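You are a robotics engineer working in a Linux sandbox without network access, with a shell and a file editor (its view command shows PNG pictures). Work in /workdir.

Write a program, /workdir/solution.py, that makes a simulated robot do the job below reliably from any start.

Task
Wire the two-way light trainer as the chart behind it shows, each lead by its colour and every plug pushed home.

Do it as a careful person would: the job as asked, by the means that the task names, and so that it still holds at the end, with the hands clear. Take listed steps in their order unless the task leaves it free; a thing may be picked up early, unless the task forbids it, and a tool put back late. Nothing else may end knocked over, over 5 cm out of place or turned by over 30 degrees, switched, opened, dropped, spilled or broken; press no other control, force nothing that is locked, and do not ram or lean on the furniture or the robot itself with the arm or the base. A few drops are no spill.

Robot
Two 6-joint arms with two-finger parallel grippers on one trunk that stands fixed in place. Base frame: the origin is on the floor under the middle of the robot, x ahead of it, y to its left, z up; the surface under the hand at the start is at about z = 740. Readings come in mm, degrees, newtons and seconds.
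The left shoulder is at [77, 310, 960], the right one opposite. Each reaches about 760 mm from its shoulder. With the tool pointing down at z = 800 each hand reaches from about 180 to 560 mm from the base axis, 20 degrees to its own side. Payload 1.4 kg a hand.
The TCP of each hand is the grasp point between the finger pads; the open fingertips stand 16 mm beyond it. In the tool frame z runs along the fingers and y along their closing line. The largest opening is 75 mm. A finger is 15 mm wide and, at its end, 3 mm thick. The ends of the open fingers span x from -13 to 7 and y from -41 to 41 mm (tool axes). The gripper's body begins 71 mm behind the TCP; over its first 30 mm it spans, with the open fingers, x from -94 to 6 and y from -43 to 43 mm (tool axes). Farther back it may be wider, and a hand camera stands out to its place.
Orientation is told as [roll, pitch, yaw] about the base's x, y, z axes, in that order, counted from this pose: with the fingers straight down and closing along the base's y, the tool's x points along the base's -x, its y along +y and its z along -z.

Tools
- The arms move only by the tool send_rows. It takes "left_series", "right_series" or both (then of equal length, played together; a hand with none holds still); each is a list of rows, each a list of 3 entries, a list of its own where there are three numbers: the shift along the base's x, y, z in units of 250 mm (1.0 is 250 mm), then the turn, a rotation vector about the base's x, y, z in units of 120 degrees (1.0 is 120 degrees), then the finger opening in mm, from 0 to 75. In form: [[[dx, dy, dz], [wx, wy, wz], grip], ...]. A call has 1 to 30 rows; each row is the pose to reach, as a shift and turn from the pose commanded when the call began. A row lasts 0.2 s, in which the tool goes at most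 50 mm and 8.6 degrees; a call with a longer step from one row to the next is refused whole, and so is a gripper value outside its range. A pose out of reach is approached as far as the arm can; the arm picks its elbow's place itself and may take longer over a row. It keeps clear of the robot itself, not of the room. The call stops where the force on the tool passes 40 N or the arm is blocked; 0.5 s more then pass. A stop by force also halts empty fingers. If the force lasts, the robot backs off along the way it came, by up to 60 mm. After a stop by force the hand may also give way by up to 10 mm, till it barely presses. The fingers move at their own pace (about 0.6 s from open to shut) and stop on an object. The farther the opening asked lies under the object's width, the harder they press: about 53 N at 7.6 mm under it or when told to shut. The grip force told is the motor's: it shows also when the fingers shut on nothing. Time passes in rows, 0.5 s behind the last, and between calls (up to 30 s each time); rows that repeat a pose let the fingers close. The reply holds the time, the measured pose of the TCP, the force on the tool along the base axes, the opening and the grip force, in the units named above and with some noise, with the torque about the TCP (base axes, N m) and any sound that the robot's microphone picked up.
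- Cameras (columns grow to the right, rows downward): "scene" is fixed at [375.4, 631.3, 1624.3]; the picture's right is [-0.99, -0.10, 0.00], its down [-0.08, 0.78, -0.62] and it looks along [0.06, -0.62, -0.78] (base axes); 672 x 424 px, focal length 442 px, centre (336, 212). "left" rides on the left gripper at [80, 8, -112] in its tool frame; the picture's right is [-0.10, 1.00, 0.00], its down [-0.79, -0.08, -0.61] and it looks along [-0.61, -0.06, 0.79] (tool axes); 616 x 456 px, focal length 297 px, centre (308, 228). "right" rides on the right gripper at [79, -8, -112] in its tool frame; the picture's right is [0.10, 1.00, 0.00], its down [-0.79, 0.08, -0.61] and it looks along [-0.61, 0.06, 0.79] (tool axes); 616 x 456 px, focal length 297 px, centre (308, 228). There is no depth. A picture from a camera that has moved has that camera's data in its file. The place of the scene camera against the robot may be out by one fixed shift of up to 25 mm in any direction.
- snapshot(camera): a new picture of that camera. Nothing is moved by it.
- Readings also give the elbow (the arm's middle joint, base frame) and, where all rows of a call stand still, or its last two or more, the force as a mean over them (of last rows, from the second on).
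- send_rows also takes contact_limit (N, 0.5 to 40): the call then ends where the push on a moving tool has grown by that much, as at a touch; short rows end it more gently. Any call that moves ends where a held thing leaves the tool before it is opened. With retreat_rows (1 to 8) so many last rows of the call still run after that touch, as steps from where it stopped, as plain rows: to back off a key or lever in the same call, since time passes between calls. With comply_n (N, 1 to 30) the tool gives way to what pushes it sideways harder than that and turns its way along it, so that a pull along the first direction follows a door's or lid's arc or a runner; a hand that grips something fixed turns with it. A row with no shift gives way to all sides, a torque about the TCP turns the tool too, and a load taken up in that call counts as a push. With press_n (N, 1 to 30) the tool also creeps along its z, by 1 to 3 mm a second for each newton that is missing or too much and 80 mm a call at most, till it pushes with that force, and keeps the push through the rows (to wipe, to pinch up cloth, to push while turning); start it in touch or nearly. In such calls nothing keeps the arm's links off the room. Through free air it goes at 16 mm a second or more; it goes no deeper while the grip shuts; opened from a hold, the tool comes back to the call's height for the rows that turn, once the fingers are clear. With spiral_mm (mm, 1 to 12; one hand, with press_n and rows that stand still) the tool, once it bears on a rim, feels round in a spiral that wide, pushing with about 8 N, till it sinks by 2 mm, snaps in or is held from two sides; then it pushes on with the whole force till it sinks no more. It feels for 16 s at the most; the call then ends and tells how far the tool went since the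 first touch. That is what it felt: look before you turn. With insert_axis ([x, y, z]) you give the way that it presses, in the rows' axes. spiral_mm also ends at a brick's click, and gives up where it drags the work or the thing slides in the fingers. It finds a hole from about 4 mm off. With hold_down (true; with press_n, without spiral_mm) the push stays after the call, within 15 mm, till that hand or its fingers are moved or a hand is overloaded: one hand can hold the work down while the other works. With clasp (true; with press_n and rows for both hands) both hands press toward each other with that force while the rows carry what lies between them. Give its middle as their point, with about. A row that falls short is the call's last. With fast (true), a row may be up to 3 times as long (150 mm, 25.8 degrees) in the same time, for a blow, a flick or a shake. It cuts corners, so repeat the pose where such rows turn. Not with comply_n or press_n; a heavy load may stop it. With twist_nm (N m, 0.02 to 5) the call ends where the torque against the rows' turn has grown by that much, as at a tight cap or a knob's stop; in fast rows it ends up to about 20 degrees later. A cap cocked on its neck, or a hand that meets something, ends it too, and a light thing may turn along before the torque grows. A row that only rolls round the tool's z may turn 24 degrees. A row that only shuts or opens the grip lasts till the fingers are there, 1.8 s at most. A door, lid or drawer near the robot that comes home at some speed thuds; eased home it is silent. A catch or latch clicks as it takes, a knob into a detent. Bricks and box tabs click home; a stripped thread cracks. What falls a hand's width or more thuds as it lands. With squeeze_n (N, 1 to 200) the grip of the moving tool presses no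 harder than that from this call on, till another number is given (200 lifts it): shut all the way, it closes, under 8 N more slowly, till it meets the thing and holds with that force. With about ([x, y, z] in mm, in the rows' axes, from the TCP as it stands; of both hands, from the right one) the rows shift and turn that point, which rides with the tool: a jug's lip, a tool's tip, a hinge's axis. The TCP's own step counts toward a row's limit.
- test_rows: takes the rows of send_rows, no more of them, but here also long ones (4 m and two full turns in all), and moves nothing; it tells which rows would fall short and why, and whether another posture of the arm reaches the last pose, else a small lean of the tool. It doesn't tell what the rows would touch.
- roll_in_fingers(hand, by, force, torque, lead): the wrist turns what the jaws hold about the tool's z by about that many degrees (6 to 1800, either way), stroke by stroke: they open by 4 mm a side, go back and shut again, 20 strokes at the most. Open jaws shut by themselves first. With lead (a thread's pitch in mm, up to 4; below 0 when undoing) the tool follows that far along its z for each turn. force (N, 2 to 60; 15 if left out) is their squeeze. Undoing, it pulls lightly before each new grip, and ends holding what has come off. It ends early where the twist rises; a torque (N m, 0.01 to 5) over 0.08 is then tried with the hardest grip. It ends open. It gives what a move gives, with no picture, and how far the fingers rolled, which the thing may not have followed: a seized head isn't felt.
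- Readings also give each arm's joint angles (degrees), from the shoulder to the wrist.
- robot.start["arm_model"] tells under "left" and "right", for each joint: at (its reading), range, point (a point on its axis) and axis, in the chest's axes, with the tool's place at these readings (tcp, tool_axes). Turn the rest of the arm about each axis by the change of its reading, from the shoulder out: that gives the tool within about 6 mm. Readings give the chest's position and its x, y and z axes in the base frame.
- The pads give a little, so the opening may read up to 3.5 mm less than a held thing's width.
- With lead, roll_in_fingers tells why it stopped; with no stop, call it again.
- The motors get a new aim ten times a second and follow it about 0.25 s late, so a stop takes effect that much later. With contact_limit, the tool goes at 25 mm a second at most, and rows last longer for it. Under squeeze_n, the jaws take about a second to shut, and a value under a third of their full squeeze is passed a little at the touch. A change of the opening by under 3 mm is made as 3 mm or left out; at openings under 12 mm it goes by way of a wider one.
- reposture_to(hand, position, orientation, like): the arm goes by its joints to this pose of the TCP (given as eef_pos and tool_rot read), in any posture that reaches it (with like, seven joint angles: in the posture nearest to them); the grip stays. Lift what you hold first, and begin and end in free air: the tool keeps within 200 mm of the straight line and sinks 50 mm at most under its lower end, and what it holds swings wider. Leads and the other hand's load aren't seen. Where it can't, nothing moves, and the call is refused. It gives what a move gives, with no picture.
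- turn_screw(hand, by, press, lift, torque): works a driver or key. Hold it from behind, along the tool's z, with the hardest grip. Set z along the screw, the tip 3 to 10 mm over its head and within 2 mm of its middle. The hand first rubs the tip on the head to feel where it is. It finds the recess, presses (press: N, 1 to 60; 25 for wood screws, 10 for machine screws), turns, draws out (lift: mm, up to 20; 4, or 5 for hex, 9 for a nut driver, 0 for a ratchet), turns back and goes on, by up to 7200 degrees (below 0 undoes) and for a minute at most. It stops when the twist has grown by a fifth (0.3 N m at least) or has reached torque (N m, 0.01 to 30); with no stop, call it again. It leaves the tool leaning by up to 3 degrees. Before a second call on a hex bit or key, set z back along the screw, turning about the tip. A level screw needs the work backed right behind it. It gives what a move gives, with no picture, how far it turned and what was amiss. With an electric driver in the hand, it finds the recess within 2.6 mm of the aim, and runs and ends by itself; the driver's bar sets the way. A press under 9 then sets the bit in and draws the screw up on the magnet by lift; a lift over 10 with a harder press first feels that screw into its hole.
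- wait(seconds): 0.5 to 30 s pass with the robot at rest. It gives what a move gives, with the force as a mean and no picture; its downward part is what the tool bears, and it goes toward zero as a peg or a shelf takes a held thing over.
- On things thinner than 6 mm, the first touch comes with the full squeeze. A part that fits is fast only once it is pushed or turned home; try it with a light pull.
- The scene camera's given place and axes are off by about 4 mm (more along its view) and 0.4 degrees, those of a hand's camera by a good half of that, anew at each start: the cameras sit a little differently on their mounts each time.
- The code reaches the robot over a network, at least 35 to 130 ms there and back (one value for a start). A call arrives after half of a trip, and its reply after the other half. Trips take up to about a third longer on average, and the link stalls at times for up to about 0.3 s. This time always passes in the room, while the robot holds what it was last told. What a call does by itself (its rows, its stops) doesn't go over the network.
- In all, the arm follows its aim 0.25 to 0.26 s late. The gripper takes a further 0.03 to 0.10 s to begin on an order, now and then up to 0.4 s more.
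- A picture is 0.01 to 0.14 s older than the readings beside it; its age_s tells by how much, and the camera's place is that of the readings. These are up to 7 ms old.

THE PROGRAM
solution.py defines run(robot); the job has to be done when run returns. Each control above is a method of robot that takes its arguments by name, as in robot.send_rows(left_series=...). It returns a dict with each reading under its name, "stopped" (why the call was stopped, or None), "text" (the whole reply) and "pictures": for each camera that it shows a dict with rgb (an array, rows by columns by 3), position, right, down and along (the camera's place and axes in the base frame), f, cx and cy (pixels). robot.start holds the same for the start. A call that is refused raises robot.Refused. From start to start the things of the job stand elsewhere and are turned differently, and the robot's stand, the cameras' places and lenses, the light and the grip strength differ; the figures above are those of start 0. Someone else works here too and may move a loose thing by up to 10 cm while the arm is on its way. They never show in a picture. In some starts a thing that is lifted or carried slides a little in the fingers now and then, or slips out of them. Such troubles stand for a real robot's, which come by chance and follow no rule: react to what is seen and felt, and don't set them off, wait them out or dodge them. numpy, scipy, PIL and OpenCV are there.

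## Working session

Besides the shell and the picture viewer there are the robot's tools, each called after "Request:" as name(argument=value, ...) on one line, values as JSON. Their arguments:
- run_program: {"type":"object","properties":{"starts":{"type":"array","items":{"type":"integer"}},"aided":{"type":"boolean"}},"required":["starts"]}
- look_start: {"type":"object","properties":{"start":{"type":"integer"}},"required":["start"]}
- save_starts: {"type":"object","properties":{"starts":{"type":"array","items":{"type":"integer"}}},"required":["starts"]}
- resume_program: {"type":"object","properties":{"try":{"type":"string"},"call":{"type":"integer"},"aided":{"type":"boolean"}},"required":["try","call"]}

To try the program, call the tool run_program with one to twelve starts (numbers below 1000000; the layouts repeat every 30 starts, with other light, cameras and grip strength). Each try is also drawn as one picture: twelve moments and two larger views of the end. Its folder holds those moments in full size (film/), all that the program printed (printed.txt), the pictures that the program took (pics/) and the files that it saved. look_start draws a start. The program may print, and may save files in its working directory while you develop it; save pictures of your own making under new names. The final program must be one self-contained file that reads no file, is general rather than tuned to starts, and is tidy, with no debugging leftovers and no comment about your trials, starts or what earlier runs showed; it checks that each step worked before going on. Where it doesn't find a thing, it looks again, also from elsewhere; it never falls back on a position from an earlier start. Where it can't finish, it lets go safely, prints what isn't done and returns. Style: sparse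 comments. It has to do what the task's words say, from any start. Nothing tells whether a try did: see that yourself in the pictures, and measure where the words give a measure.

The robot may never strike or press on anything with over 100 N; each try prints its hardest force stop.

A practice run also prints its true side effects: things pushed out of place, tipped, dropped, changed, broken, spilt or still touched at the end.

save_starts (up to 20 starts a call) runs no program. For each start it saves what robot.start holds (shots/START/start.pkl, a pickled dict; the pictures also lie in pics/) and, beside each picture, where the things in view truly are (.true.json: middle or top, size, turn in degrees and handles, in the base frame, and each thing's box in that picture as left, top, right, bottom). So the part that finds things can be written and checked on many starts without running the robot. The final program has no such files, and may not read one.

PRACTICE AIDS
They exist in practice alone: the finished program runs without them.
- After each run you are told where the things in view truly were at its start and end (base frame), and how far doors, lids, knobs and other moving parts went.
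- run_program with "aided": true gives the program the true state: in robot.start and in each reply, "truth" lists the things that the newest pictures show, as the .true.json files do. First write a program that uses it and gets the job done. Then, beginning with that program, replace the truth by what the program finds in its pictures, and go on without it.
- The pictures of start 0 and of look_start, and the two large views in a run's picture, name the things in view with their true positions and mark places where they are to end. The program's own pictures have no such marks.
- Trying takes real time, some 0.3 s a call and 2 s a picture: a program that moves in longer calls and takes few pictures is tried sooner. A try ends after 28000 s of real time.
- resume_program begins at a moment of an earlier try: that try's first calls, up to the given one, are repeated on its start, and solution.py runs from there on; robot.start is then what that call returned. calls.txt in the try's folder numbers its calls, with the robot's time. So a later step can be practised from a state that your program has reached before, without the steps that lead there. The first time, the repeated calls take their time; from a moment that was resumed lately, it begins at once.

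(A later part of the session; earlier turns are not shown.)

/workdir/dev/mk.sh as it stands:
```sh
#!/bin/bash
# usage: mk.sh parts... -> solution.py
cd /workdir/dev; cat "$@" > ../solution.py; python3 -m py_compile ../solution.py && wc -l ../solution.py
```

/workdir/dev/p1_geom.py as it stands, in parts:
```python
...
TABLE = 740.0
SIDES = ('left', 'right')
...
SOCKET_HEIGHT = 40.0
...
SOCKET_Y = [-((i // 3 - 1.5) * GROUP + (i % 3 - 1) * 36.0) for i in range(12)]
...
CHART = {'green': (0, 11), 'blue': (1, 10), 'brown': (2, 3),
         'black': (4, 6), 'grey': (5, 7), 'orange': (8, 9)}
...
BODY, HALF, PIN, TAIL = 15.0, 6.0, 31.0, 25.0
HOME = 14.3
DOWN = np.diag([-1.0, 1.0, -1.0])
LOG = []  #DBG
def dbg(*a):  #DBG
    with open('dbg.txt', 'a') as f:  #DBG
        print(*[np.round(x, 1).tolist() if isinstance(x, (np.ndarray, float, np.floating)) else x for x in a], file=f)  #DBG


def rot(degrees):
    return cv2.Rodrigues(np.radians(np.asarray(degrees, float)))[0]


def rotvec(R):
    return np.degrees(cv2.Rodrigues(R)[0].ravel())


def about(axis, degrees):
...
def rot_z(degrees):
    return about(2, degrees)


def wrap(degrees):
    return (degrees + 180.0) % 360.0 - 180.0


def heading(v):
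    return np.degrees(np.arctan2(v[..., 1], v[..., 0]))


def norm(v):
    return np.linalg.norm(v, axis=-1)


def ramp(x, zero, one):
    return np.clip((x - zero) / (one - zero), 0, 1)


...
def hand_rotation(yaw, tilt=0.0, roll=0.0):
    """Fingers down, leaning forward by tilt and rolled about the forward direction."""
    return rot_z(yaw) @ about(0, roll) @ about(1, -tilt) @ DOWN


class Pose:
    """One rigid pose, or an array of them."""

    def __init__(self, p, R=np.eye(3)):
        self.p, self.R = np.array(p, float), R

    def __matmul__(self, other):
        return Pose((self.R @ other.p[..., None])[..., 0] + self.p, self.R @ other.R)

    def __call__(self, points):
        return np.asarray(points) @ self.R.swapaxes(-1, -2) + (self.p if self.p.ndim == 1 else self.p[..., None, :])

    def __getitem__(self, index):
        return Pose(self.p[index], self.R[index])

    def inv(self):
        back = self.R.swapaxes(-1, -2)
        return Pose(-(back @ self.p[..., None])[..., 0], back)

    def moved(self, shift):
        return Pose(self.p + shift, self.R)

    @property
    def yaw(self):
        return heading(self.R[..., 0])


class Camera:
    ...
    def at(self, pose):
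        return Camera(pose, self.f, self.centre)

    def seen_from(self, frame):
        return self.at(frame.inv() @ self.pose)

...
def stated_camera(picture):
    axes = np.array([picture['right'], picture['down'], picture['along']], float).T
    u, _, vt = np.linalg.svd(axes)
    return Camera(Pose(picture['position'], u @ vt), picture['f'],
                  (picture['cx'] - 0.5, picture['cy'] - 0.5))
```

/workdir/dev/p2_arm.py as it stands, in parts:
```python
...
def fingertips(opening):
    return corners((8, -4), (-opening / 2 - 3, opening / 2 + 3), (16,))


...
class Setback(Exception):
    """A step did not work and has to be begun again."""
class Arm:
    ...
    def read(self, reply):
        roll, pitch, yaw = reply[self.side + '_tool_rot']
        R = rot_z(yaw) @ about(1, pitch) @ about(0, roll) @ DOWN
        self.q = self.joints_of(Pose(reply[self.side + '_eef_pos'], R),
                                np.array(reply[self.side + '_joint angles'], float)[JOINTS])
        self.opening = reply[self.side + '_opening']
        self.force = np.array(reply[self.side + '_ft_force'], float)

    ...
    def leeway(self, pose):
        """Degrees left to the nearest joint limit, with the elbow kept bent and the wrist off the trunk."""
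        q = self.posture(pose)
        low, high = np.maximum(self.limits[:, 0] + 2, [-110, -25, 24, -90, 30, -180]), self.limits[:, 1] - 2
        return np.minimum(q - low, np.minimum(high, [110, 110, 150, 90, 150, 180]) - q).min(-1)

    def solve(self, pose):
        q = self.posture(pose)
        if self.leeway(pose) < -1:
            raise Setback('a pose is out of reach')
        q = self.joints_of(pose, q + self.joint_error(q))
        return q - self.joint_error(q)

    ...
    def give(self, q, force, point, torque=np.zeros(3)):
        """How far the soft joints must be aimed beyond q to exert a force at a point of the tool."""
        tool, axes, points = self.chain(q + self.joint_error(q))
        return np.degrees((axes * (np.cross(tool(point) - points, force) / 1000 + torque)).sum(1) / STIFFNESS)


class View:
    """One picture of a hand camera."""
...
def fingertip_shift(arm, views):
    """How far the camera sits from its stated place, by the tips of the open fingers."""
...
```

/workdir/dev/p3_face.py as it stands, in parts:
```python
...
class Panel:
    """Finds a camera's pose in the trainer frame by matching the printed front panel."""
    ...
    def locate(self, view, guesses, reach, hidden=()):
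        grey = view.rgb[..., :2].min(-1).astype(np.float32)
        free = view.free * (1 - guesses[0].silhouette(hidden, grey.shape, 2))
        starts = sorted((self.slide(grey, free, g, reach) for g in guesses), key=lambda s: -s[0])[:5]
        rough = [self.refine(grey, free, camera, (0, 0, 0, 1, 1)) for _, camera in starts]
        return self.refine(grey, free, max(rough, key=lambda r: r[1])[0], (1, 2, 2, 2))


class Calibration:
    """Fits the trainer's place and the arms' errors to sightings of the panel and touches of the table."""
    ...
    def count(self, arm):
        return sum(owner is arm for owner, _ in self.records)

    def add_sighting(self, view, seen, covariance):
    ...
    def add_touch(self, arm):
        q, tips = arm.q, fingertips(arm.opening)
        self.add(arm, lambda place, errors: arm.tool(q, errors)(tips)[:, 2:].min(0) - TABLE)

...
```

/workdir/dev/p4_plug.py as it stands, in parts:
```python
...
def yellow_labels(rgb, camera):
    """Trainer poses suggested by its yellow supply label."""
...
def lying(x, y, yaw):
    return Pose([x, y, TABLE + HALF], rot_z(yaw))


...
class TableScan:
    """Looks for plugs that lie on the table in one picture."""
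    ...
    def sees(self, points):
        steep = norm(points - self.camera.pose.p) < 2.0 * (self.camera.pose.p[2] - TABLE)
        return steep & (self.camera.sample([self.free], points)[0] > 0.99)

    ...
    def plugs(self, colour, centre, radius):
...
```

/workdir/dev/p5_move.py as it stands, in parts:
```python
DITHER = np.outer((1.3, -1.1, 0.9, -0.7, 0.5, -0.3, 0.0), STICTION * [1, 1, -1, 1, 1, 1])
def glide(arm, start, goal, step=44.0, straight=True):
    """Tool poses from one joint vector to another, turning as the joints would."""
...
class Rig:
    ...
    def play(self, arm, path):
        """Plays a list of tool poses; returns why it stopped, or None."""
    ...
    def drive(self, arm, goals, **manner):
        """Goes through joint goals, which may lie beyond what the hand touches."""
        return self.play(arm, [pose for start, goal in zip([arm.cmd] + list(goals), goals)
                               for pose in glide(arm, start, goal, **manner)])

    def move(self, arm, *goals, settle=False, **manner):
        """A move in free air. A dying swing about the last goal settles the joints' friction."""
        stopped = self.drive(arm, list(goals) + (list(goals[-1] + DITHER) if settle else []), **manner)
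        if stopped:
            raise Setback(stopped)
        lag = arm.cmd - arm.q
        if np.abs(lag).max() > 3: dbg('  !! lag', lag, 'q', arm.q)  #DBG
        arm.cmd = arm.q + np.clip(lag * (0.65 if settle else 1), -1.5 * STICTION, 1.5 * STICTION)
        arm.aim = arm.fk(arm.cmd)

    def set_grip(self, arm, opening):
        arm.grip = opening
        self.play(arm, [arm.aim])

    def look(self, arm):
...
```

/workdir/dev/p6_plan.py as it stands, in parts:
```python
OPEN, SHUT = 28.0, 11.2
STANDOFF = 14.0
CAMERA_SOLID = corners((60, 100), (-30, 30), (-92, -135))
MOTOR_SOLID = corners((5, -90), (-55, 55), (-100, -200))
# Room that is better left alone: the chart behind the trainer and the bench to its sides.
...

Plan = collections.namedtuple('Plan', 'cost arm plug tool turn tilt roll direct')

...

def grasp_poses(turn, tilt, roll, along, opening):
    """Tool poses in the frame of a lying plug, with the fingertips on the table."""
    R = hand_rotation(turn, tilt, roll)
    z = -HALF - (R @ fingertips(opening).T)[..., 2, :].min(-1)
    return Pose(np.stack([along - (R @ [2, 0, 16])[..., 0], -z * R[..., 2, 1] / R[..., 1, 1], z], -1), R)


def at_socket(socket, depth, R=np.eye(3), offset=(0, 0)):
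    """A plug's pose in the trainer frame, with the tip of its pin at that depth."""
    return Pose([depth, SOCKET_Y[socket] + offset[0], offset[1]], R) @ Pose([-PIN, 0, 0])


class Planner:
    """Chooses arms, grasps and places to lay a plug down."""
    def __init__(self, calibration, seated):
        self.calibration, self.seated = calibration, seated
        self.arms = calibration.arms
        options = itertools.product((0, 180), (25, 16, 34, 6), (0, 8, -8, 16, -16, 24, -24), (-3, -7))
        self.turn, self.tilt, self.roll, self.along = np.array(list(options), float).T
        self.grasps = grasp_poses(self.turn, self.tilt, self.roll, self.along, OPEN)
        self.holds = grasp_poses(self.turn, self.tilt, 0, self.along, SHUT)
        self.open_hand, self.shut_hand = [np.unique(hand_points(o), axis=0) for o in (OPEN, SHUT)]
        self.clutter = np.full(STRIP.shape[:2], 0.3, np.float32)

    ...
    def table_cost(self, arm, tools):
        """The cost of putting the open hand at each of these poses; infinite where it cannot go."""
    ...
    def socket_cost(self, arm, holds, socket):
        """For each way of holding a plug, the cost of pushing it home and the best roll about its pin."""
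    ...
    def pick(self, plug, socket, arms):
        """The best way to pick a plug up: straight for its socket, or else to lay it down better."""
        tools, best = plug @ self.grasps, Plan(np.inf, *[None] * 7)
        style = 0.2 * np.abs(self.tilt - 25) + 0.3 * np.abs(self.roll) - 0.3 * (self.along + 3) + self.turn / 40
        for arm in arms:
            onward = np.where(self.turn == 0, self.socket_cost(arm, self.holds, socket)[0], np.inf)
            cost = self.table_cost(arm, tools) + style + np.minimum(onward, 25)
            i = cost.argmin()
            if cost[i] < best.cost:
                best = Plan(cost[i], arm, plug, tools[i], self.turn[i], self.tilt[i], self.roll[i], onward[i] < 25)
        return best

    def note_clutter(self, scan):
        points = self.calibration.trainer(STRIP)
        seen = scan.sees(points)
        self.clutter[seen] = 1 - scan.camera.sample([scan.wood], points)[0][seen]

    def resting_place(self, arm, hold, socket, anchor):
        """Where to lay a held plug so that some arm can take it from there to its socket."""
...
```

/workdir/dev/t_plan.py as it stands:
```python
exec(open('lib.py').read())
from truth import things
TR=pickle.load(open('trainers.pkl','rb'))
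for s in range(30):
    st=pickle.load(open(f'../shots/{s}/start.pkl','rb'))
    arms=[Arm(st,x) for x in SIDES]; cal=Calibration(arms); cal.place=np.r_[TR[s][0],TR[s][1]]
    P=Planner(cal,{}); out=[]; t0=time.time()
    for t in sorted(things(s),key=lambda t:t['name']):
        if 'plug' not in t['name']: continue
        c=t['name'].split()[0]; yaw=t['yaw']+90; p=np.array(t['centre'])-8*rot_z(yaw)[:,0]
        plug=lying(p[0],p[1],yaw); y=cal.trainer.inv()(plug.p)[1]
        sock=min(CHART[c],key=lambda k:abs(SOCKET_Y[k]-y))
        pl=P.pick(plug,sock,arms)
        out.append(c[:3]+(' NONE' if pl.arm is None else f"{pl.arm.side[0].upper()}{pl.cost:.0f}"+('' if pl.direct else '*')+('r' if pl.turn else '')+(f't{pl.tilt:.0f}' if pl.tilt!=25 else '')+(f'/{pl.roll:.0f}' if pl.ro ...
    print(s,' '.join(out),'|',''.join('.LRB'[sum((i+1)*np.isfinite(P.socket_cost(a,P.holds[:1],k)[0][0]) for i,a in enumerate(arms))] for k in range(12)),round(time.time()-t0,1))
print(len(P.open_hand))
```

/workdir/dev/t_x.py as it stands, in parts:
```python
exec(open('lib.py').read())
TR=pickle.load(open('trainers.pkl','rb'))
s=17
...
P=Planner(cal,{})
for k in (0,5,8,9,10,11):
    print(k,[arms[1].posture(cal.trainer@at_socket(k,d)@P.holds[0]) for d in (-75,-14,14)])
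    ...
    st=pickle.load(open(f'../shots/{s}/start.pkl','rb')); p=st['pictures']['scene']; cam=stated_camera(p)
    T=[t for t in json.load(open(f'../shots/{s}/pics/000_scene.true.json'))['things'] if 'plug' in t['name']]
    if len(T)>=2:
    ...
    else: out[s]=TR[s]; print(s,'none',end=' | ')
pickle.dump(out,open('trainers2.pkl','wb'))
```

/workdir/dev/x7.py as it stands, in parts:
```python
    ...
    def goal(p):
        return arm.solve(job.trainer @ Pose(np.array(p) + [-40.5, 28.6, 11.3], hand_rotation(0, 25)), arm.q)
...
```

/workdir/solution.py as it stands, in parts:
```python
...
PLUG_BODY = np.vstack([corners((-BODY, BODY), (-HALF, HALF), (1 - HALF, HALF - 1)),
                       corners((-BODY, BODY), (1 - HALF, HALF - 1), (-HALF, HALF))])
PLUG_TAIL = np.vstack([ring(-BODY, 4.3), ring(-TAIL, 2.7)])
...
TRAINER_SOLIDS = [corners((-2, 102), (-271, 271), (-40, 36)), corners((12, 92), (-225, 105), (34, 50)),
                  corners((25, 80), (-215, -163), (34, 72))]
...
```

```bash
cd /workdir/dev; python3 - <<'E'
s=open('t_x.py').read()
s=s.replace("if 'plug' in t['name']]","if 'plug' in t['name'] and any('box' in k for k in t)]")
s=s.replace("for k in (0,5,8,9,10,11):","for k in ():")
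open('t_x.py','w').write(s)

s=open('p2_arm.py').read()
s=s.replace("[-110, -25, 24, -90, 30, -180]","[-110, -25, 24, -90, 30, -180]").replace("[110, 110, 150, 90, 150, 180]","[110, 110, 160, 90, 150, 180]")
open('p2_arm.py','w').write(s)

s=open('p6_plan.py').read()
s=s.replace("'cost arm plug tool turn tilt roll direct'","'cost arm plug tool turn tilt roll skew direct'")
s=s.replace('''def grasp_poses(turn, tilt, roll, along, opening):
    """Tool poses in the frame of a lying plug, with the fingertips on the table."""
    R = hand_rotation(turn, tilt, roll)
    z = -HALF - (R @ fingertips(opening).T)[..., 2, :].min(-1)
    return Pose(np.stack([along - (R @ [2, 0, 16])[..., 0], -z * R[..., 2, 1] / R[..., 1, 1], z], -1), R)
''','''def grasp_poses(turn, tilt, roll, along, opening):
    """Tool poses in the frame of a lying plug, with the fingertips on the table."""
    R = hand_rotation(0, tilt, roll)
    z = -HALF - (R @ fingertips(opening).T)[..., 2, :].min(-1)
    hand = Pose(np.stack([-(R @ [2, 0, 16])[..., 0], -z * R[..., 2, 1] / R[..., 1, 1], z], -1), R)
    return Pose(np.multiply.outer(along, [1, 0, 0]), rot_z(turn)) @ hand
''')
s=s.replace('''        options = itertools.product((0, 180), (25, 16, 34, 6), (0, 8, -8, 16, -16, 24, -24), (-3, -7))
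        self.turn, self.tilt, self.roll, self.along = np.array(list(options), float).T
        self.grasps = grasp_poses(self.turn, self.tilt, self.roll, self.along, OPEN)
        self.holds = grasp_poses(self.turn, self.tilt, 0, self.along, SHUT)
''','''        options = np.array(list(itertools.product((0, 180), (0, 10, -10, 20, -20, 30, -30), (0, 8, -8, 16, -16, 24, -24, 32, -32),
                                                  (25, 16, 34, 6), (-3, -7))), float)
        self.turn, self.skew, self.roll, self.tilt, self.along = options.T
        self.grasps = grasp_poses(self.turn + self.skew, self.tilt, self.roll, self.along, OPEN)
        self.holds = grasp_poses(0, self.tilt[:8], 0, self.along[:8], SHUT)
        self.style = (0.2 * np.abs(self.tilt - 25) + 0.2 * np.abs(self.roll) + self.roll ** 2 / 100 + self.turn / 40
                      + 0.1 * np.abs(self.skew) + self.skew ** 2 / 100 - 0.3 * (self.along + 3))
''')
a=s.index("        tools, best = plug @ self.grasps"); b=s.index("    def note_clutter")
s=s[:a]+'''        tools, best = plug @ self.grasps, Plan(np.inf, *[None] * 8)
        for arm in arms:
            onward = np.resize(self.socket_cost(arm, self.holds, socket)[0], len(self.turn)) + self.turn
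            cost = self.style + np.minimum(onward, RELAY) + 1e4 * (arm.leeway(tools) < 1)
            for batch in np.array_split(np.argsort(cost), 40):
                if cost[batch[0]] > min(best.cost, 1e3):
                    break
                total = cost[batch] + self.table_cost(arm, tools[batch])
                if total.min() < best.cost:
                    i = batch[total.argmin()]
                    best = Plan(total.min(), arm, plug, tools[i], self.turn[i], self.tilt[i], self.roll[i],
                                self.skew[i], onward[i] < RELAY)
        return best

'''+s[b:]
s=s.replace("STANDOFF = 14.0\n","STANDOFF = 14.0\nRELAY = 25.0\n")
open('p6_plan.py','w').write(s)
s=open('t_plan.py').read()
s=s.replace("trainers.pkl","trainers2.pkl").replace("if pl.roll else '')","if pl.roll else '')+(f's{pl.skew:.0f}' if pl.skew else '')")
open('t_plan.py','w').write(s)
E
python3 t_x.py; echo; python3 t_plan.py
```

```text
[-315.8 -153.9  139.2] [-739.7  270.7  139.2]
0 10 [ -8.7  -7.2 -25.1] [-13.6   9. ] 0.6 | 1 none | 2 10 [  2.8   0.  -12.3] [-11.6 -30.7] -0.1 | 3 9 [ -0.4   6.6 -22. ] [-33.6 -31.5] -0.3 | 4 10 [ 13.3 -10.5 -15.2] [ 1.9 -5.1] -0.3 | 5 none | 6 10 [ 10.2  -6.6 -24. ] [  1.  -11.4] -0.1 | 7 8 [ 10.7   5.8 -19.3] [ -8.3 -52.4] 0.2 | 8 none | 9 8 [ -2.5 -10.9 -30.8] [-51.8  69.1] 0.2 | 10 10 [  6.3  11.  -15.3] [-14.2 -35.9] 0.5 | 11 6 [  2.4  12.2 -11.1] [-2.6  3.9] -0.8 | 12 9 [ -7.9  10.8 -13.5] [-26.5 -13.9] 0.2 | 13 8 [  6.8  -1.3 -16.4] [-18.9  28.3] 1.1 | 14 10 [  0.3 -13.7 -19.7] [ -7.7 -17.8] -0.1 | 15 none | 16 6 [-8.2  0.9 -1.8] [-11.5  -3.7] 0.2 | 17 9 [  2.3 -12.2 -22.1] [-4.7 -3.8] -44.9 | 18 9 [  6.4  -3.4 -20.7] [-4.2  4.9] -0.2 | 19 9 [  6.6 -11.7 -13.7] [-15.8  17.8] -0.6 | 20 8 [ -8.2   0.6 -20.4] [-34.3 -36. ] -0.8 | 21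 8 [-0.8 -2.6 -8.3] [-11.4  12. ] -0.4 | 22 10 [ -0.3   4.8 -15.3] [-7.8  2.6] 0.3 | 23 none | 24 7 [-2.9  0.6 -9.9] [-14.6 -23.1] 0.2 | 25 8 [  2.5   1.  -17.6] [-20.9  30.8] -0.6 | 26 8 [ 1.7  5.2 -7.9] [-2.6  0.2] 0.3 | 27 0 [ 1.7  5.2 -7.9] [0. 0.] -0.6 | 28 8 [  0.8   6.3 -20.7] [-37.5 -47.7] -0.1 | 29 8 [  4.3  -8.9 -24.5] [-19.8  33. ] -0.1 | 
0 blaR34/-16s-30 blaR28/-24s-30 bluR0 bluR0 broL4t34/8 broL0 greL2t34 greL0 oraR0 oraR0 | BBBBBBBBRRRR 0.2
1 blaR26t16/-16s-30 blaR26/-24s-30 bluR3s-10 bluR2s-10 broL6/16 broL2/8 greL7t34s10 greL7t34 oraR10s-20 oraR17/-8s-20 | BBBBBRRRRRRR 0.2
2 blaR6/-16 blaR14/-24s-10 bluR0 bluR0 broL20/32s10 greL0 greL9t34/8 greL0 oraR6s-20 oraR5s-10 | LLLBBBBBBRRR 0.2
3 blaR4t34s-10 blaR8t34/-16 bluR0 bluR0 greL0 greL0 greL3t34 greL2t34 oraR2s-10 oraR2s-10 | LBBBBBRRRRRR 0.2
4 blaR12/-16s-20 blaR19/-24s-20 bluR0 bluR0 broL0 broL0 greL44/32 greL4 oraR18/8s-30 oraR14s-30 | BBBBBBRRRRRR 0.3
5 blaR3s-10 blaR4/-8s-10 bluR4/-8 blu NONE broL1 greL30t34/32s10 greL2/8 greL0 oraR12s-30 oraR9s-20 | LLBBBBBBBBBR 0.5
6 blaR12/-16s-20 blaR20/-24s-20 bluR0 bluR8/-16 broL2/8 broL0 greL4t34 greL2t34 oraR2/-8 oraR59t34/-32s-20 | BBBBBBBBRRRR 0.4
7 blaR2s-10 blaR1 bluR0 bluR5t34/-8 broL12/16s20 broL4/8s10 greL1 greL1 oraR0 oraR0 | LLLBBBBBBBBR 0.2
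8 blaR30t34/-8s-20 blaR15/-24s-10 bluR0 bluR4s-10 greL2s10 greL0 greL0 greL0 oraR0 oraR4t34/-8 | BBBBBBBRRRRR 0.2
9 blaR2t34 blaR6/-16 bluR4/-8s-10 bluR39/-32s-10 broL2s10 broL0 greL3t34 greL2t34 oraR10s-20 oraR8s-20 | BBBBBBBRRRRR 0.3
10 blaR8s-20 blaR9/-8s-20 bluR0 bluR0 greL2/8 greL0 greL4t34/-8 greL0 oraR0 oraR0 | LLBBBBBBBRRR 0.2
11 blaR9t34/-16 blaR15/-24s-10 bluR0 bluR10/-16s-10 broL14t34/16s20 broL8/16s10 greL0 greL0 oraR1 oraR0 | LBBBBBBRRRRR 0.2
12 blaR18/-16s-30 blaR20/-24s-20 bluR2 bluR8/-16s-10 broL2 greL2t34 greL2 greL2s10 oraR0 oraR0 | BBBBBBBRRRRR 0.2
13 blaR11/-24 blaR21t34/-32s-10 bluR0 bluR0 broL2/8 broL0 greL0 greL1 oraR2s-10 oraR2s-10 | LLLLBBBBBRRR 0.2
14 blaR6/-16 blaR11/-24 bluR7s-20 bluR15/-16s-20 broL15/24s10 broL11/16s10 greL3/8 greL2t34 oraR7s-20 oraR9t34s-20 | LLLBBBBBBRRR 0.2
15 blaR10t34/-8s-10 blaR27t34/-16s-10 bluR0 bluR0 broL8/16s10 broL2/8 greL4t34s10 greL0 oraR6s-20 oraR6s-10 | LLLBBBBBRRRR 0.2
16 blaR0 blaR4/-8s-10 bluR0 bluR2/-8 broL0 broL0 greL0 greL0 oraR8s-20 oraR6s-20 | BBBBBBBBRRRR 0.2
17 blaR9/8s-10 blaR7/8s-10 bluR4 bluR6/-8 broR81*rt6/-32s20 broR56*rt6/-24s20 greR14/16s20 greR8/8s10 oraR9t16s-10 oraR7s-10 | RRRRRRRRRRRR 0.2
18 blaR8/-8s-10 blaR11/-16s-10 bluR0 bluR8t34/-16 broL2/8 broL0 greL3 greL3 oraR0 oraR1 | BBBBBBRRRRRR 0.2
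19 blaR15s-30 bluR0 bluR0 broL1 broL1 greL8/16s10 greL0 greL0 oraR0 oraR0 | BBBBBBBBRRRR 0.2
20 blaR2/-8 blaR6/-16 bluR0 bluR6/-16 broL2/8 broL0 greL0 greL0 oraR0 oraR0 | BBBBBBBRRRRR 0.2
21 blaR0 blaR1 bluR2s-10 bluR8/-8s-20 broL0 broL0 greL6s10 greL6s20 oraR0 oraR2t34 | LLLBBBBBBBBR 0.2
22 blaR6/-8s-10 blaR11/-16s-10 bluR6s-10 bluR6s-20 broL2/8 broL0 greL4t34 greL3 oraR0 oraR0 | BBBBBBRRRRRR 0.2
23 blaR4t34s-10 blaR6/-16 bluR0 bluR2/-8 broL0 broL0 greL0 greL0 oraR5/-8s-10 oraR6t34s-10 | BBBBBBBBRRRR 0.2
24 blaR0 blaR0 bluR0 bluR0 broL6/16 broL2/8 greL4s10 greL5s10 oraR4/-8s-10 oraR16/-16s-20 | LLLBBBBBBBBR 0.2
25 blaR17t34/-16s-20 blaR29/-32s-10 bluR0 bluR0 broL10/8s20 broL8s20 greL47/32s20 greL0 greL0 oraR2t34 | LLLLLBBBBBBB 0.4
26 blaR2/-8 blaR8/-16s-10 bluR0 bluR4/-8s-10 broL2/8 broL0 greL4t34 greL3 oraR7s-20 oraR55/-32s-20 | BBBBBBRRRRRR 0.4
27 bla NONE bla NONE bluR0 bluR0 broL14/24s10 broL8/16s10 greL0 greL6t34 oraR15s-30 oraR20/-16s-30 | LLBBBBRRRRRR 0.3
28 blaR12/-16s-20 blaR17/-24s-20 bluR0 bluR0 broL24t34/24s20 broL9/16s10 greL2 greL0 oraR2s-10 oraR2s-10 | BBBBBBBRRRRR 0.2
29 blaR0 blaR0 bluR0 bluR7/-16 broL2s10 broL4s10 greL0 greL0 oraR0 oraR2/-8 | LLLBBBBBBBBR 0.2
633
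```

```bash
cd /workdir/dev; cat > p7_job.py <<'E'


CARRY, TRANSIT = TABLE + 120, TABLE + 155
LANE = -115.0
FLEX = 0.4
SEATED_SOLIDS = (PLUG_BODY, PLUG_TAIL)


class Job(Rig):
    def __init__(self, robot):
        super().__init__(robot)
        self.panel, self.calibration = Panel(), Calibration(self.arms)
        self.seated, self.known = {}, {colour: [] for colour in CHART}
        self.planner = Planner(self.calibration, self.seated)
        self.usable, self.busy = list(self.arms), None

    @property
    def trainer(self):
        return self.calibration.trainer

    def local(self, pose):
        return self.trainer.inv()(pose.p)

    def seated_solids(self):
        return [at_socket(socket, HOME)(solid) for socket in self.seated for solid in SEATED_SOLIDS]

    def rise(self, arm, height):
        tool = arm.tool()
        if tool.p[2] > height - 20:
            return []
        steps = [arm.q] + [arm.solve(tool.moved([0, 0, 25]))] * int(arm.leeway(tool.moved([0, 0, 25])) > 0)
        return steps[1:] + [arm.near(np.r_[tool.p[:2], height], *hand_angles(tool.R))]

    def park(self, arm):
        azimuth = 35 * arm.sign
        place = arm.base + rot_z(azimuth) @ [230, 0, 90]
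        if norm(arm.tool().p - place) > 40:
            self.move(arm, *self.rise(arm, TRANSIT), arm.near(place, azimuth, 0), straight=False)

    def travel(self, arm, goal, settle=False):
        """Brings an empty hand over the top of things to a joint goal."""
        if self.busy is not arm:
            self.park(self.arms[1 - self.arms.index(arm)])
            self.busy = arm
        tool, goals = arm.tool(goal), []
        if norm((tool.p - arm.tool().p)[:2]) > 30 or np.abs(goal - arm.q)[5] > 25:
            goals = self.rise(arm, TRANSIT)
            if tool.p[2] < TRANSIT - 20:
                goals.append(arm.near(np.r_[tool.p[:2], TRANSIT], *hand_angles(tool.R)))
        self.move(arm, *goals, goal, settle=settle, straight=False)

    def sight(self, view, held=()):
        """Matches the panel; returns the trainer's pose as it stands to this arm just now."""
        guess = view.camera.seen_from(self.trainer)
        guesses, reach = [guess], (14, 14)
        if self.calibration.count(view.arm) < 2:
            guesses, reach = [guess.at(Pose(guess.pose.p + [dx, 0, 0], rot([0, pitch, yaw]) @ guess.pose.R))
                              for dx in (-25, 0, 25) for pitch in (-2, 2) for yaw in (-5, 0, 5)], (90, 40)
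        camera, matched, share, covariance = self.panel.locate(view, guesses, reach, self.seated_solids() + list(held))
        dbg('  sight', view.n, view.arm.side, matched, int(100 * share), camera.pose(Calibration.AHEAD) - guess.pose(Calibration.AHEAD), rotvec(camera.pose.R @ guess.pose.R.T))  #DBG
        view.entry['sight'] = (camera.pose.p, camera.pose.R, matched, share)  #DBG
        if matched < 30 or share < 0.65:
            return None
        self.calibration.add_sighting(view, camera.pose, covariance)
        return view.camera.pose @ camera.pose.inv()

    def trainer_guesses(self):
        def suggested(pictures):
            found = [f for p in pictures for f in yellow_labels(np.asarray(p[0]), p[1])]
            return [pose for _, pose in sorted(found, key=lambda f: f[0])]

        pictures = self.robot.start['pictures']
        for names in (['scene'], SIDES):
            yield from suggested([(pictures[n]['rgb'], stated_camera(pictures[n])) for n in names])
        for arm in self.arms:
            for azimuth in (-40, 0, 40):
                self.travel(arm, arm.near(arm.base + rot_z(azimuth) @ [300, 0, 110], azimuth, 15))
                view = self.look(arm)
                yield from suggested([(view.rgb, view.camera)])

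    def calibrate(self, arm):
        middle = np.clip(self.trainer.inv()(arm.base)[1] - 230 * arm.sign, -170, 170)
        views = [View(arm, self.robot.start['pictures'][arm.side])]
        for x, y, z, yaw, tilt, roll in ((-140, 20, 100, -10, 12, 0), (-150, -80, 75, 10, 25, 10), (-120, 110, 110, -45, 15, -10),
                                         (-140, -30, 130, -5, 0, -12), (-100, -40, 60, 0, 25, 0), (-150, 60, 80, 25, 20, 0)):
            p = self.trainer([x, middle + y * arm.sign, z])
            self.travel(arm, arm.near(p, self.trainer.yaw + yaw * arm.sign, tilt, roll * arm.sign))
            views.append(self.look(arm))
            shift = fingertip_shift(arm, views)
            if shift is not None and not self.calibration.count(arm):
                arm.mount_shift = shift
            dbg('  shift', shift)  #DBG
            self.sight(views[-1])
            if self.calibration.count(arm) >= 5 or len(views) > 3 and not self.calibration.count(arm):
                break
        dbg('calibrated', arm.side, self.calibration.place, arm.errors)  #DBG
        return self.calibration.count(arm) >= 2

    def survey(self):
        for guess in self.trainer_guesses():
            self.calibration.place, self.calibration.records = np.r_[guess.p, guess.yaw], []
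            lane = self.trainer([[LANE, y, 0] for y in range(-270, 271, 30)])
            arms = [arm for arm in self.arms if norm(lane - arm.base).min() < 580]
            self.usable = [arm for arm in arms if self.calibrate(arm)]
            if self.usable:
                return self.search(CHART)
        raise Setback('the trainer was not found')

    def scan(self, view, colours, centre, radius):
        """Looks for plugs round a point of the table and brings the list of known ones up to date."""
        hidden = [self.trainer(solid) for solid in TRAINER_SOLIDS + self.seated_solids()]
        scan = TableScan(view.rgb, view.camera, view.free, hidden)
        self.planner.note_clutter(scan)
        for colour in colours:
            found = [(score, plug) for score, plug in scan.plugs(colour, centre, radius) if self.local(plug)[0] > -205]
            dbg('  scan', view.n, colour, *[f'{s:.2f}@{np.r_[self.local(p)[:2], wrap(p.yaw - self.trainer.yaw)].round().astype(int).tolist()}' for s, p in found])  #DBG
            view.entry.setdefault('scans', []).append((colour, centre, radius, [(s, p.p, p.yaw) for s, p in found]))  #DBG
            if view.truth and len(colours) == 1: found = self.aided(view, colour, centre, radius, found)  #DBG
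            self.known[colour] = found + [
                (score, plug) for score, plug in self.known[colour]
                if all(norm(plug.p - new.p) > 25 for _, new in found)
                and not (np.abs(plug.p - centre).max() < radius and scan.sees(plug.p[None, None]))]
        return [plug for _, plug in found]

    def aided(self, view, colour, centre, radius, found):  #DBG
        true = [lying(*(np.array(t['centre']) - 8 * rot_z(t['yaw'] + 90)[:, 0])[:2], t['yaw'] + 90) for t in view.truth if t['name'] == colour + ' plug' and t['centre'][2] < 756]  #DBG
        dbg('     true', *[np.r_[self.local(p)[:2], wrap(p.yaw - self.trainer.yaw)].round().astype(int).tolist() for p in true])  #DBG
        return found  #DBG

    def inspect(self, point, colours, radius, arms=None):
        arm = min(arms or self.usable, key=lambda a: norm(point - a.base) - 120 * (a is self.busy))
        yaw = heading(point - arm.base)
        self.travel(arm, arm.near(np.r_[point[:2], TABLE + 165] - 85 * rot_z(yaw)[:, 0], yaw, 15))
        return self.scan(self.look(arm), colours, point, radius)

    def search(self, colours, enough=lambda: False):
        zones = [self.trainer([x, y, HALF - SOCKET_HEIGHT]) for x, y in
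                 ((110, 350), (-85, 330), (-85, 110), (-85, -110), (-85, -330), (110, -350))]
        start = (self.busy or self.usable[0]).tool().p
        for zone in sorted(zones, key=lambda z: norm(z - start)):
            self.inspect(zone, colours, 170)
            if enough():
                return

    def choose(self, colour, sockets):
        """The best plan for any known plug of a colour, and the socket it is for."""
        options = []
        for score, plug in self.known[colour]:
            socket = min(sockets, key=lambda s: abs(SOCKET_Y[s] - self.local(plug)[1]))
            plan = self.planner.pick(plug, socket, self.usable)
            options.append((plan.cost + 60 * ramp(score, 0.6, 0.3), plan, socket))
        options = [option for option in options if np.isfinite(option[0])]
        return min(options, key=lambda option: option[0])[1:] if options else (None, None)

    def hover(self, colour, sockets):
        """Goes to a plug and looks at it from above till the plan for it stands."""
        for _ in range(8):
            plan, socket = self.choose(colour, sockets)
            if plan is None:
                self.search([colour], lambda: self.choose(colour, sockets)[0])
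                plan, socket = self.choose(colour, sockets)
                if plan is None:
                    raise Setback('no plug within reach was found')
            dbg(' plan', colour, socket, plan.arm.side, plan.cost, self.local(plan.plug)[:2], wrap(plan.plug.yaw - self.trainer.yaw), 'turn/tilt/roll/skew', plan.turn, plan.tilt, plan.roll, plan.skew, plan.direct)  #DBG
            arm = plan.arm
            arm.grip = 50
            self.travel(arm, arm.near(plan.tool.p + [0, 0, 80], *hand_angles(plan.tool.R)))
            before = [plug for _, plug in self.known[colour]]
            self.known[colour] = [k for k in self.known[colour] if k[1] is not plan.plug]
            for plug in self.scan(self.look(arm), [colour], plan.plug.p, 120):
                if norm(plug.p - plan.plug.p) < 20 and abs(wrap(plug.yaw - plan.plug.yaw)) < 25:
                    new = self.planner.pick(plug, socket, [arm])
                    if new.cost < plan.cost + 12 and norm(rotvec(new.tool.R @ plan.tool.R.T)) < 40:
                        return new, socket
        raise Setback('no plug could be made out')

    def pick(self, colour, plan):
        """Takes a plug off the table; returns the tool's pose in the plug's frame."""
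        arm, plug = plan.arm, plan.plug
        grasp = plug.inv() @ plan.tool
        arm.grip = OPEN + 0.15 * abs(plan.skew)
        for _ in range(3):
            self.move(arm, arm.near((plug @ grasp).p + [0, 0, 60], *hand_angles((plug @ grasp).R)),
                      arm.solve((plug @ grasp).moved([0, 0, 24])), settle=True, step=25)
            found = [p for p in self.scan(self.look(arm), [colour], plug.p, 36)
                     if norm(p.p - plug.p) < 14 and abs(wrap(p.yaw - plug.yaw)) < 20]
            if not found:
                raise Setback('the plug is not where it was')
            moved, plug = norm(found[0].p - plug.p), found[0]
            if moved < 6:
                break
        self.set_down(arm, plug @ grasp)
        touch = arm.tool()
        gap = touch(fingertips(arm.opening))[:, 2].min() - TABLE
        dbg('  touch', plug.inv()(touch.p) - grasp.p, 'gap', gap, 'F', arm.force)  #DBG
        if abs(gap) < 5:
            self.calibration.add_touch(arm)
        view = self.look(arm); self.scan(view, [colour], plug.p, 30)  #DBG
        self.set_grip(arm, 0)
        dbg('  grip', arm.opening, arm.tool().p - touch.p)  #DBG
        self.known[colour] = [k for k in self.known[colour] if norm(k[1].p - plug.p) > 15]
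        if not 10 < arm.opening < 13:
            raise Setback('the grip is not clean')
        along = plug.inv()(touch([2, 0, 16]))[0]
        return grasp_poses(plan.turn, plan.tilt, 0, along, SHUT)

    def set_down(self, arm, tool):
        q = arm.solve(tool)
        press = arm.solve(tool.moved([0, 0, -2])) + arm.give(q, np.array([0, 0, -2.5]), [8, 0, 16])
        if self.drive(arm, [arm.solve(tool.moved([0, 0, 8]))] + list(press + 0.8 * DITHER), step=12):
            raise Setback('the hand met something on its way down')

    def carry(self, arm, hold, goal, anchor, twin):
        """Lifts the held plug and brings it along the front of the trainer to above a pose."""
        tool, target = arm.tool(), self.trainer.inv()(goal.p)
        yaw, tilt, _ = hand_angles(tool.R)
        here = self.local(tool)
        slack = np.zeros(3) if anchor is None else rot_z(heading(self.trainer([-60, SOCKET_Y[anchor], 0]) - tool.p))[:, 0]
        self.move(arm, arm.near(tool.p + [0, 0, 40] + 8 * slack, *hand_angles(tool.R)),
                  arm.near(np.r_[tool.p[:2], CARRY] + 30 * slack, yaw, tilt), step=25)
        view = self.look(arm); view.entry['hold'] = (hold.p, hold.R)  #DBG
        self.check_held(arm)
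        stops = []
        if anchor is None and twin is not None and twin[0] > -40 and norm(twin - target) > 270:
            # Draws the other plug out from beside the trainer, so that it does not catch at the corner.
            stops.append((-270, np.sign(twin[1]) * max(abs(twin[1]), 350), TABLE + 220))
        elif here[0] > -70:
            stops.append((LANE, here[1], CARRY))
        last = hand_angles(goal.R)
        goals = [arm.near(np.r_[self.trainer([x, y, 0])[:2], z], yaw, tilt) for x, y, z in stops]
        goals.append(arm.near(np.r_[self.trainer([min(target[0], LANE + 20), target[1], 0])[:2], CARRY], *last))
        self.move(arm, *goals, step=32)
        self.check_held(arm)

    def check_held(self, arm):
        if not 10 < arm.opening < 13:
            raise Setback('the plug has left the fingers')

    def lay_down(self, arm, hold, colour, socket, anchor, twin):
        spot = self.planner.resting_place(arm, hold, socket, anchor)
        self.carry(arm, hold, spot @ hold, anchor, twin)
        self.move(arm, arm.solve((spot @ hold).moved([0, 0, 24])), step=25)
        self.set_down(arm, spot @ hold)
        self.let_go(arm)
        self.known[colour].append((1.0, spot))

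    def let_go(self, arm):
        self.set_grip(arm, 25)
        self.move(arm, *self.rise(arm, arm.tool().p[2] + 70), step=20)

    def insert(self, arm, hold, socket, roll):
        frame = self.trainer

        def aim(depth, offset=(0, 0), force=0.0, torque=(0, 0), turn=(0, 0)):
            q = arm.solve(frame @ at_socket(socket, depth, rot([0, *turn]) @ about(0, roll), offset) @ hold)
            return q + arm.give(q, frame.R[:, 0] * force, hold.inv()([PIN, 0, 0]), frame.R @ [0, *torque])

        def tip():
            plug = frame.inv() @ arm.tool() @ hold.inv()
            return plug([PIN, 0, 0]) - [0, SOCKET_Y[socket], 0], np.degrees([-plug.R[2, 0], plug.R[1, 0]])

        def push(force, wiggle=0.0, turn=(0, 0)):
            depth = min(tip()[0][0] + 2.5, HOME + FLEX * force)
            torques = [(0, 0)] + wiggle * np.array([(0, 0), (1, 0), (1, 0), (-1, 0), (-1, 0), (0, 1), (0, 1), (0, -1), (0, -1), (0, 0)])
            stopped = self.drive(arm, [aim(depth, (0, 0), force, torque, turn) for torque in torques[:10 if wiggle else 2]], step=20)
            dbg('   push', force, wiggle, *tip(), 'F', arm.force @ frame.R, self.snapped)  #DBG
            return stopped

        self.move(arm, arm.near((frame @ at_socket(socket, -30, offset=(0, 35)) @ hold).p, *hand_angles((frame @ at_socket(socket, 0, about(0, roll)) @ hold).R)), step=25)
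        self.snapped = False
        for attempt in range(4):
            self.move(arm, aim(-STANDOFF), settle=True, step=20)
            self.check_held(arm)
            view = self.look(arm)
            view.entry['hold'] = (hold.p, hold.R); view.entry['socket'] = socket  #DBG
            frame = self.sight(view, [(self.trainer.inv() @ arm.tool() @ hold.inv())(s) for s in SEATED_SOLIDS]) or self.trainer
            dbg('  before', *tip(), 'frame', (self.trainer.inv() @ frame)([0, SOCKET_Y[socket], 0]) - [0, SOCKET_Y[socket], 0], self.true_plug(view, socket))  #DBG
            for _ in range(3):
                self.move(arm, aim(-6), settle=True)
                dbg('   aligned', *tip())  #DBG
                if norm(tip()[0][1:]) < 1.2:
                    break
            goals = [aim(depth, force=force) + (-1) ** i * DITHER[0] * 0.7
                     for i, (depth, force) in enumerate(((-4, 0), (-2, 0), (0, 0), (1, 1), (2, 2), (3, 2)))]
            if attempt:
                goals += [aim(3, r * np.array([np.cos(a), np.sin(a)]), 3) + (-1) ** i * DITHER[0] * 0.7 for i, (r, a) in
                          enumerate(zip(np.r_[np.linspace(2, 3 + 1.5 * attempt, 16), 4, 2], np.arange(18) * 0.8))]
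            self.drive(arm, goals + [aim(4, force=3)])
            dbg('   met', *tip(), 'F', arm.force @ frame.R)  #DBG
            push(7), push(11)
            if self.snapped or tip()[0][0] - FLEX * 11 > 3:
                break
            self.look(arm)  #DBG
            self.drive(arm, [aim(0), aim(-5)], step=15)
        else:
            raise Setback('the pin does not find the socket')
        turn = np.zeros(2)
        for force in (15, 19, 22, 25, 28, 28):
            if self.snapped or push(force, 0.3, turn):
                break
            turn = np.clip(turn - 0.5 * (tip()[1] - [-0.04 * force, 0]), -4, 4)
        self.drive(arm, [aim(min(tip()[0][0], HOME + 3), force=5), aim(HOME if self.snapped else tip()[0][0] - 10)], step=20)
        self.drive(arm, [arm.cmd + d for d in 0.6 * DITHER])
        dbg('   eased', *tip(), 'F', arm.force @ frame.R)  #DBG
        if not self.snapped:
            self.look(arm)  #DBG
            self.drive(arm, [aim(5, force=-8), aim(-5, force=-8), aim(-STANDOFF), aim(-STANDOFF - 10)], step=10)
            raise Setback('the plug does not go home')

    def true_plug(self, view, socket):  #DBG
        near = [t for t in view.truth or [] if 'plug' in t['name'] and norm(np.array(t['centre']) - view.arm.tool().p) < 35]  #DBG
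        return [(np.round(self.trainer.inv()(np.array(t['centre'], float)) - [0, SOCKET_Y[socket], 0], 1).tolist(), round(wrap(t['yaw'] + 90 - self.trainer.yaw)), t['tilt']) for t in near]  #DBG

    def plug_in(self, colour):
        """Moves one plug of a lead a step on: into its socket, or to a place from where that can be done."""
        sockets = [s for s in CHART[colour] if s not in self.seated]
        anchor = next((s for s in CHART[colour] if s in self.seated), None)
        plan, socket = self.hover(colour, sockets)
        arm, hold = plan.arm, self.pick(colour, plan)
        twin = next((self.local(plug) for _, plug in sorted(self.known[colour], key=lambda k: norm(k[1].p - plan.plug.p))), None)
        (cost,), (roll,) = self.planner.socket_cost(arm, hold[None], socket)
        if plan.turn or not plan.direct and cost >= RELAY or not np.isfinite(cost):
            return self.lay_down(arm, hold, colour, socket, anchor, twin)
        self.carry(arm, hold, self.trainer @ at_socket(socket, -STANDOFF) @ hold, anchor, twin)
        try:
            self.insert(arm, hold, socket, roll)
        except Setback as setback:
            dbg('  setback in insert:', setback)  #DBG
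            self.check_held(arm)
            return self.lay_down(arm, hold, colour, socket, anchor, None)
        self.seated[socket] = colour
        self.let_go(arm)
        arm.grip = 75
        self.inspect(self.trainer([-85, 0.7 * SOCKET_Y[socket], HALF - SOCKET_HEIGHT]), [colour], 250, [arm])

    def recover(self):
        arm = self.busy
        if arm.grip < 25:
            self.set_grip(arm, 25)
        arm.grip = max(arm.grip, arm.opening)
        try:
            self.move(arm, *self.rise(arm, TRANSIT), step=20)
        except Setback:
            pass

    def urgency(self, colour):
        first, second = CHART[colour]
        return -max(second - first, 4), min([self.local(plug)[0] for _, plug in self.known[colour]] + [500])

    def wire(self):
        self.survey()
        for colour in sorted(CHART, key=self.urgency):
            for _ in range(8):
                if all(socket in self.seated for socket in CHART[colour]):
                    break
                dbg('==', colour, self.reply['clock'], sorted(self.seated))  #DBG
                try:
                    self.plug_in(colour)
                except Setback as setback:
                    dbg('  SETBACK', setback)  #DBG
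                    self.recover()


def run(robot):
    job = Job(robot)
    try:
        job.wire()
        for arm in job.arms:
            job.park(arm)
    except Setback as setback:
        print('Stopped:', setback)
    except Exception:  #DBG
        traceback.print_exc(); dbg(traceback.format_exc())  #DBG
    pickle.dump((LOG, {**robot.start, 'pictures': {k: {**p, 'rgb': None} for k, p in robot.start['pictures'].items()}}), open('log.pkl', 'wb'))  #DBG
    missing = [f'{colour} to socket {socket + 1}' for colour in CHART for socket in CHART[colour] if socket not in job.seated]
    print('Not done: ' + ', '.join(missing) if missing else 'All plugs are home.')
E
python3 - <<'E'
s=open('/workdir/dev/p1_geom.py').read()
s=s.replace('''class Pose:''','''def hand_angles(R):
    """The yaw, tilt and roll of hand_rotation."""
    M = R @ DOWN
    return np.degrees([np.arctan2(-M[0, 1], M[1, 1]), np.arctan2(M[2, 0], M[2, 2]), np.arcsin(M[2, 1])])


class Pose:''')
open('/workdir/dev/p1_geom.py','w').write(s)
s=open('/workdir/dev/p5_move.py').read()
s=s.replace('''        stopped = self.drive(arm, list(goals) + (list(goals[-1] + DITHER) if settle else []), **manner)
''','''        if not goals:
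            return
        stopped = self.drive(arm, list(goals) + (list(goals[-1] + DITHER) if settle else []), **manner)
''')
s=s.replace('''        return self.play(arm, [pose for start, goal in zip([arm.cmd] + list(goals), goals)
                               for pose in glide(arm, start, goal, **manner)])
''','''        return self.play(arm, [pose for start, goal in zip([arm.cmd] + list(goals), goals)
                               for pose in glide(arm, start, goal, **manner)])
''')
open('/workdir/dev/p5_move.py','w').write(s)
E
cat > t_x.py <<'E'
exec(open('lib.py').read())
print(hand_angles(hand_rotation(130,25,-16)))
print(grasp_poses(0.,25.,0,-3.,SHUT).p, grasp_poses(0.,25.,0,-3.,SHUT)[None].p)
E
python3 t_x.py; ./mk.sh p[1-7]_*.py
```

```text
[130.  25. -16.]
[-7.9  0.  11.9] [[-7.9  0.  11.9]]
1264 ../solution.py
```

Request:
run_program(starts=[0,16], aided=true)

```text
start 0: the program ran to its end; ended at 1569 s after 985 calls; force stops 8, the hardest at 58 N; side effects: none; picture: runs/014_start0/film.png
truly, at the start (base frame, mm): brown patch lead middle [591.0, 377.0, 743.0]; brown plug middle [645.0, 285.0, 746.0], turned -162.0 degrees; brown plug middle [601.0, 272.0, 746.0], turned -162.0 degrees; black patch lead middle [707.0, -410.0, 743.0]; black plug middle [631.0, -336.0, 746.0], turned 33.0 degrees; black plug middle [670.0, -311.0, 746.0], turned 33.0 degrees; grey patch lead middle [441.0, 335.0, 743.0]; grey plug middle [451.0, 230.0, 746.0], turned 173.0 degrees; grey plug middle [405.0, 235.0, 746.0], turned 173.0 degrees; orange patch lead middle [432.0, -529.0, 743.0]; orange plug middle [429.0, -424.0, 746.0], turned -11.0 degrees; orange plug middle [474.0, -432.0, 746.0], turned -11.0 degrees; blue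 patch lead middle [347.0, -427.0, 742.0]; blue plug middle [360.0, -273.0, 746.0], turned -13.0 degrees; blue plug middle [404.0, -283.0, 746.0], turned -13.0 degrees; green patch lead middle [366.0, 242.0, 742.0]
truly, at the end (base frame, mm): brown patch lead middle [367.0, 31.0, 751.0]; brown plug middle [392.0, 106.0, 758.0], turned -58.0 degrees; brown plug middle [460.0, 83.0, 780.0], turned -89.0 degrees; black patch lead middle [707.0, -410.0, 743.0]; black plug middle [631.0, -336.0, 746.0], turned 33.0 degrees; black plug middle [670.0, -311.0, 746.0], turned 33.0 degrees; grey patch lead middle [361.0, -47.0, 752.0]; grey plug middle [463.0, -43.0, 780.0], turned -90.0 degrees; grey plug middle [368.0, 58.0, 746.0], turned 0.0 degrees; orange patch lead middle [369.0, -189.0, 762.0]; orange plug middle [459.0, -223.0, 780.0], turned -90.0 degrees; orange plug middle [458.0, -169.0, 780.0], turned -90.0 degrees; blue patch lead middle [418.0, -56.0, 766.0]; blue plug middle [463.0, -259.0, 780.0], turned -90.0 degrees; blue plug middle [463.0, 119.0, 780.0], turned -90.0 degrees; green patch lead middle [447.0, -51.0, 775.0]
Stopped: a pose is out of reach
Not done: brown to socket 3, brown to socket 4, black to socket 5, black to socket 7, grey to socket 8, orange to socket 9, orange to socket 10

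start 16: the program ran to its end; ended at 740 s after 447 calls; force stops 3, the hardest at 42 N; side effects: none; picture: runs/014_start16/film.png
truly, at the start (base frame, mm): brown patch lead middle [517.0, 364.0, 743.0]; brown plug middle [565.0, 270.0, 746.0], turned -166.0 degrees; brown plug middle [521.0, 259.0, 746.0], turned -166.0 degrees; black patch lead middle [553.0, -526.0, 743.0]; black plug middle [569.0, -422.0, 746.0], turned -21.0 degrees; black plug middle [611.0, -438.0, 746.0], turned -21.0 degrees; grey patch lead middle [408.0, 299.0, 743.0]; grey plug middle [405.0, 193.0, 746.0], turned 166.0 degrees; grey plug middle [361.0, 205.0, 746.0], turned 166.0 degrees; orange patch lead middle [460.0, -500.0, 743.0]; orange plug middle [412.0, -406.0, 746.0], turned 15.0 degrees; orange plug middle [456.0, -395.0, 746.0], turned 15.0 degrees; blue patch lead middle [380.0, -362.0, 742.0]; blue plug middle [384.0, -208.0, 746.0], turned -10.0 degrees; blue plug middle [429.0, -216.0, 746.0], turned -10.0 degrees; green patch lead middle [320.0, 172.0, 741.0]
truly, at the end (base frame, mm): brown patch lead middle [368.0, 58.0, 762.0]; brown plug middle [463.0, 29.0, 780.0], turned -90.0 degrees; brown plug middle [463.0, 83.0, 780.0], turned -90.0 degrees; black patch lead middle [324.0, -95.0, 715.0]; black plug middle [463.0, -97.0, 780.0], turned -90.0 degrees; grey patch lead middle [385.0, -99.0, 763.0]; grey plug middle [463.0, -43.0, 780.0], turned -90.0 degrees; grey plug middle [461.0, -133.0, 780.0], turned -82.0 degrees; orange patch lead middle [368.0, -195.0, 762.0]; orange plug middle [462.0, -223.0, 780.0], turned -90.0 degrees; orange plug middle [463.0, -169.0, 780.0], turned -90.0 degrees; blue patch lead middle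 [363.0, -81.0, 754.0]; blue plug middle [463.0, 119.0, 780.0], turned -90.0 degrees; blue plug middle [463.0, -259.0, 780.0], turned -90.0 degrees; green patch lead middle [430.0, -66.0, 763.0]; green plug middle [462.0, -295.0, 780.0], turned -90.0 degrees
Stopped: a pose is out of reach
Not done: black to socket 5
```

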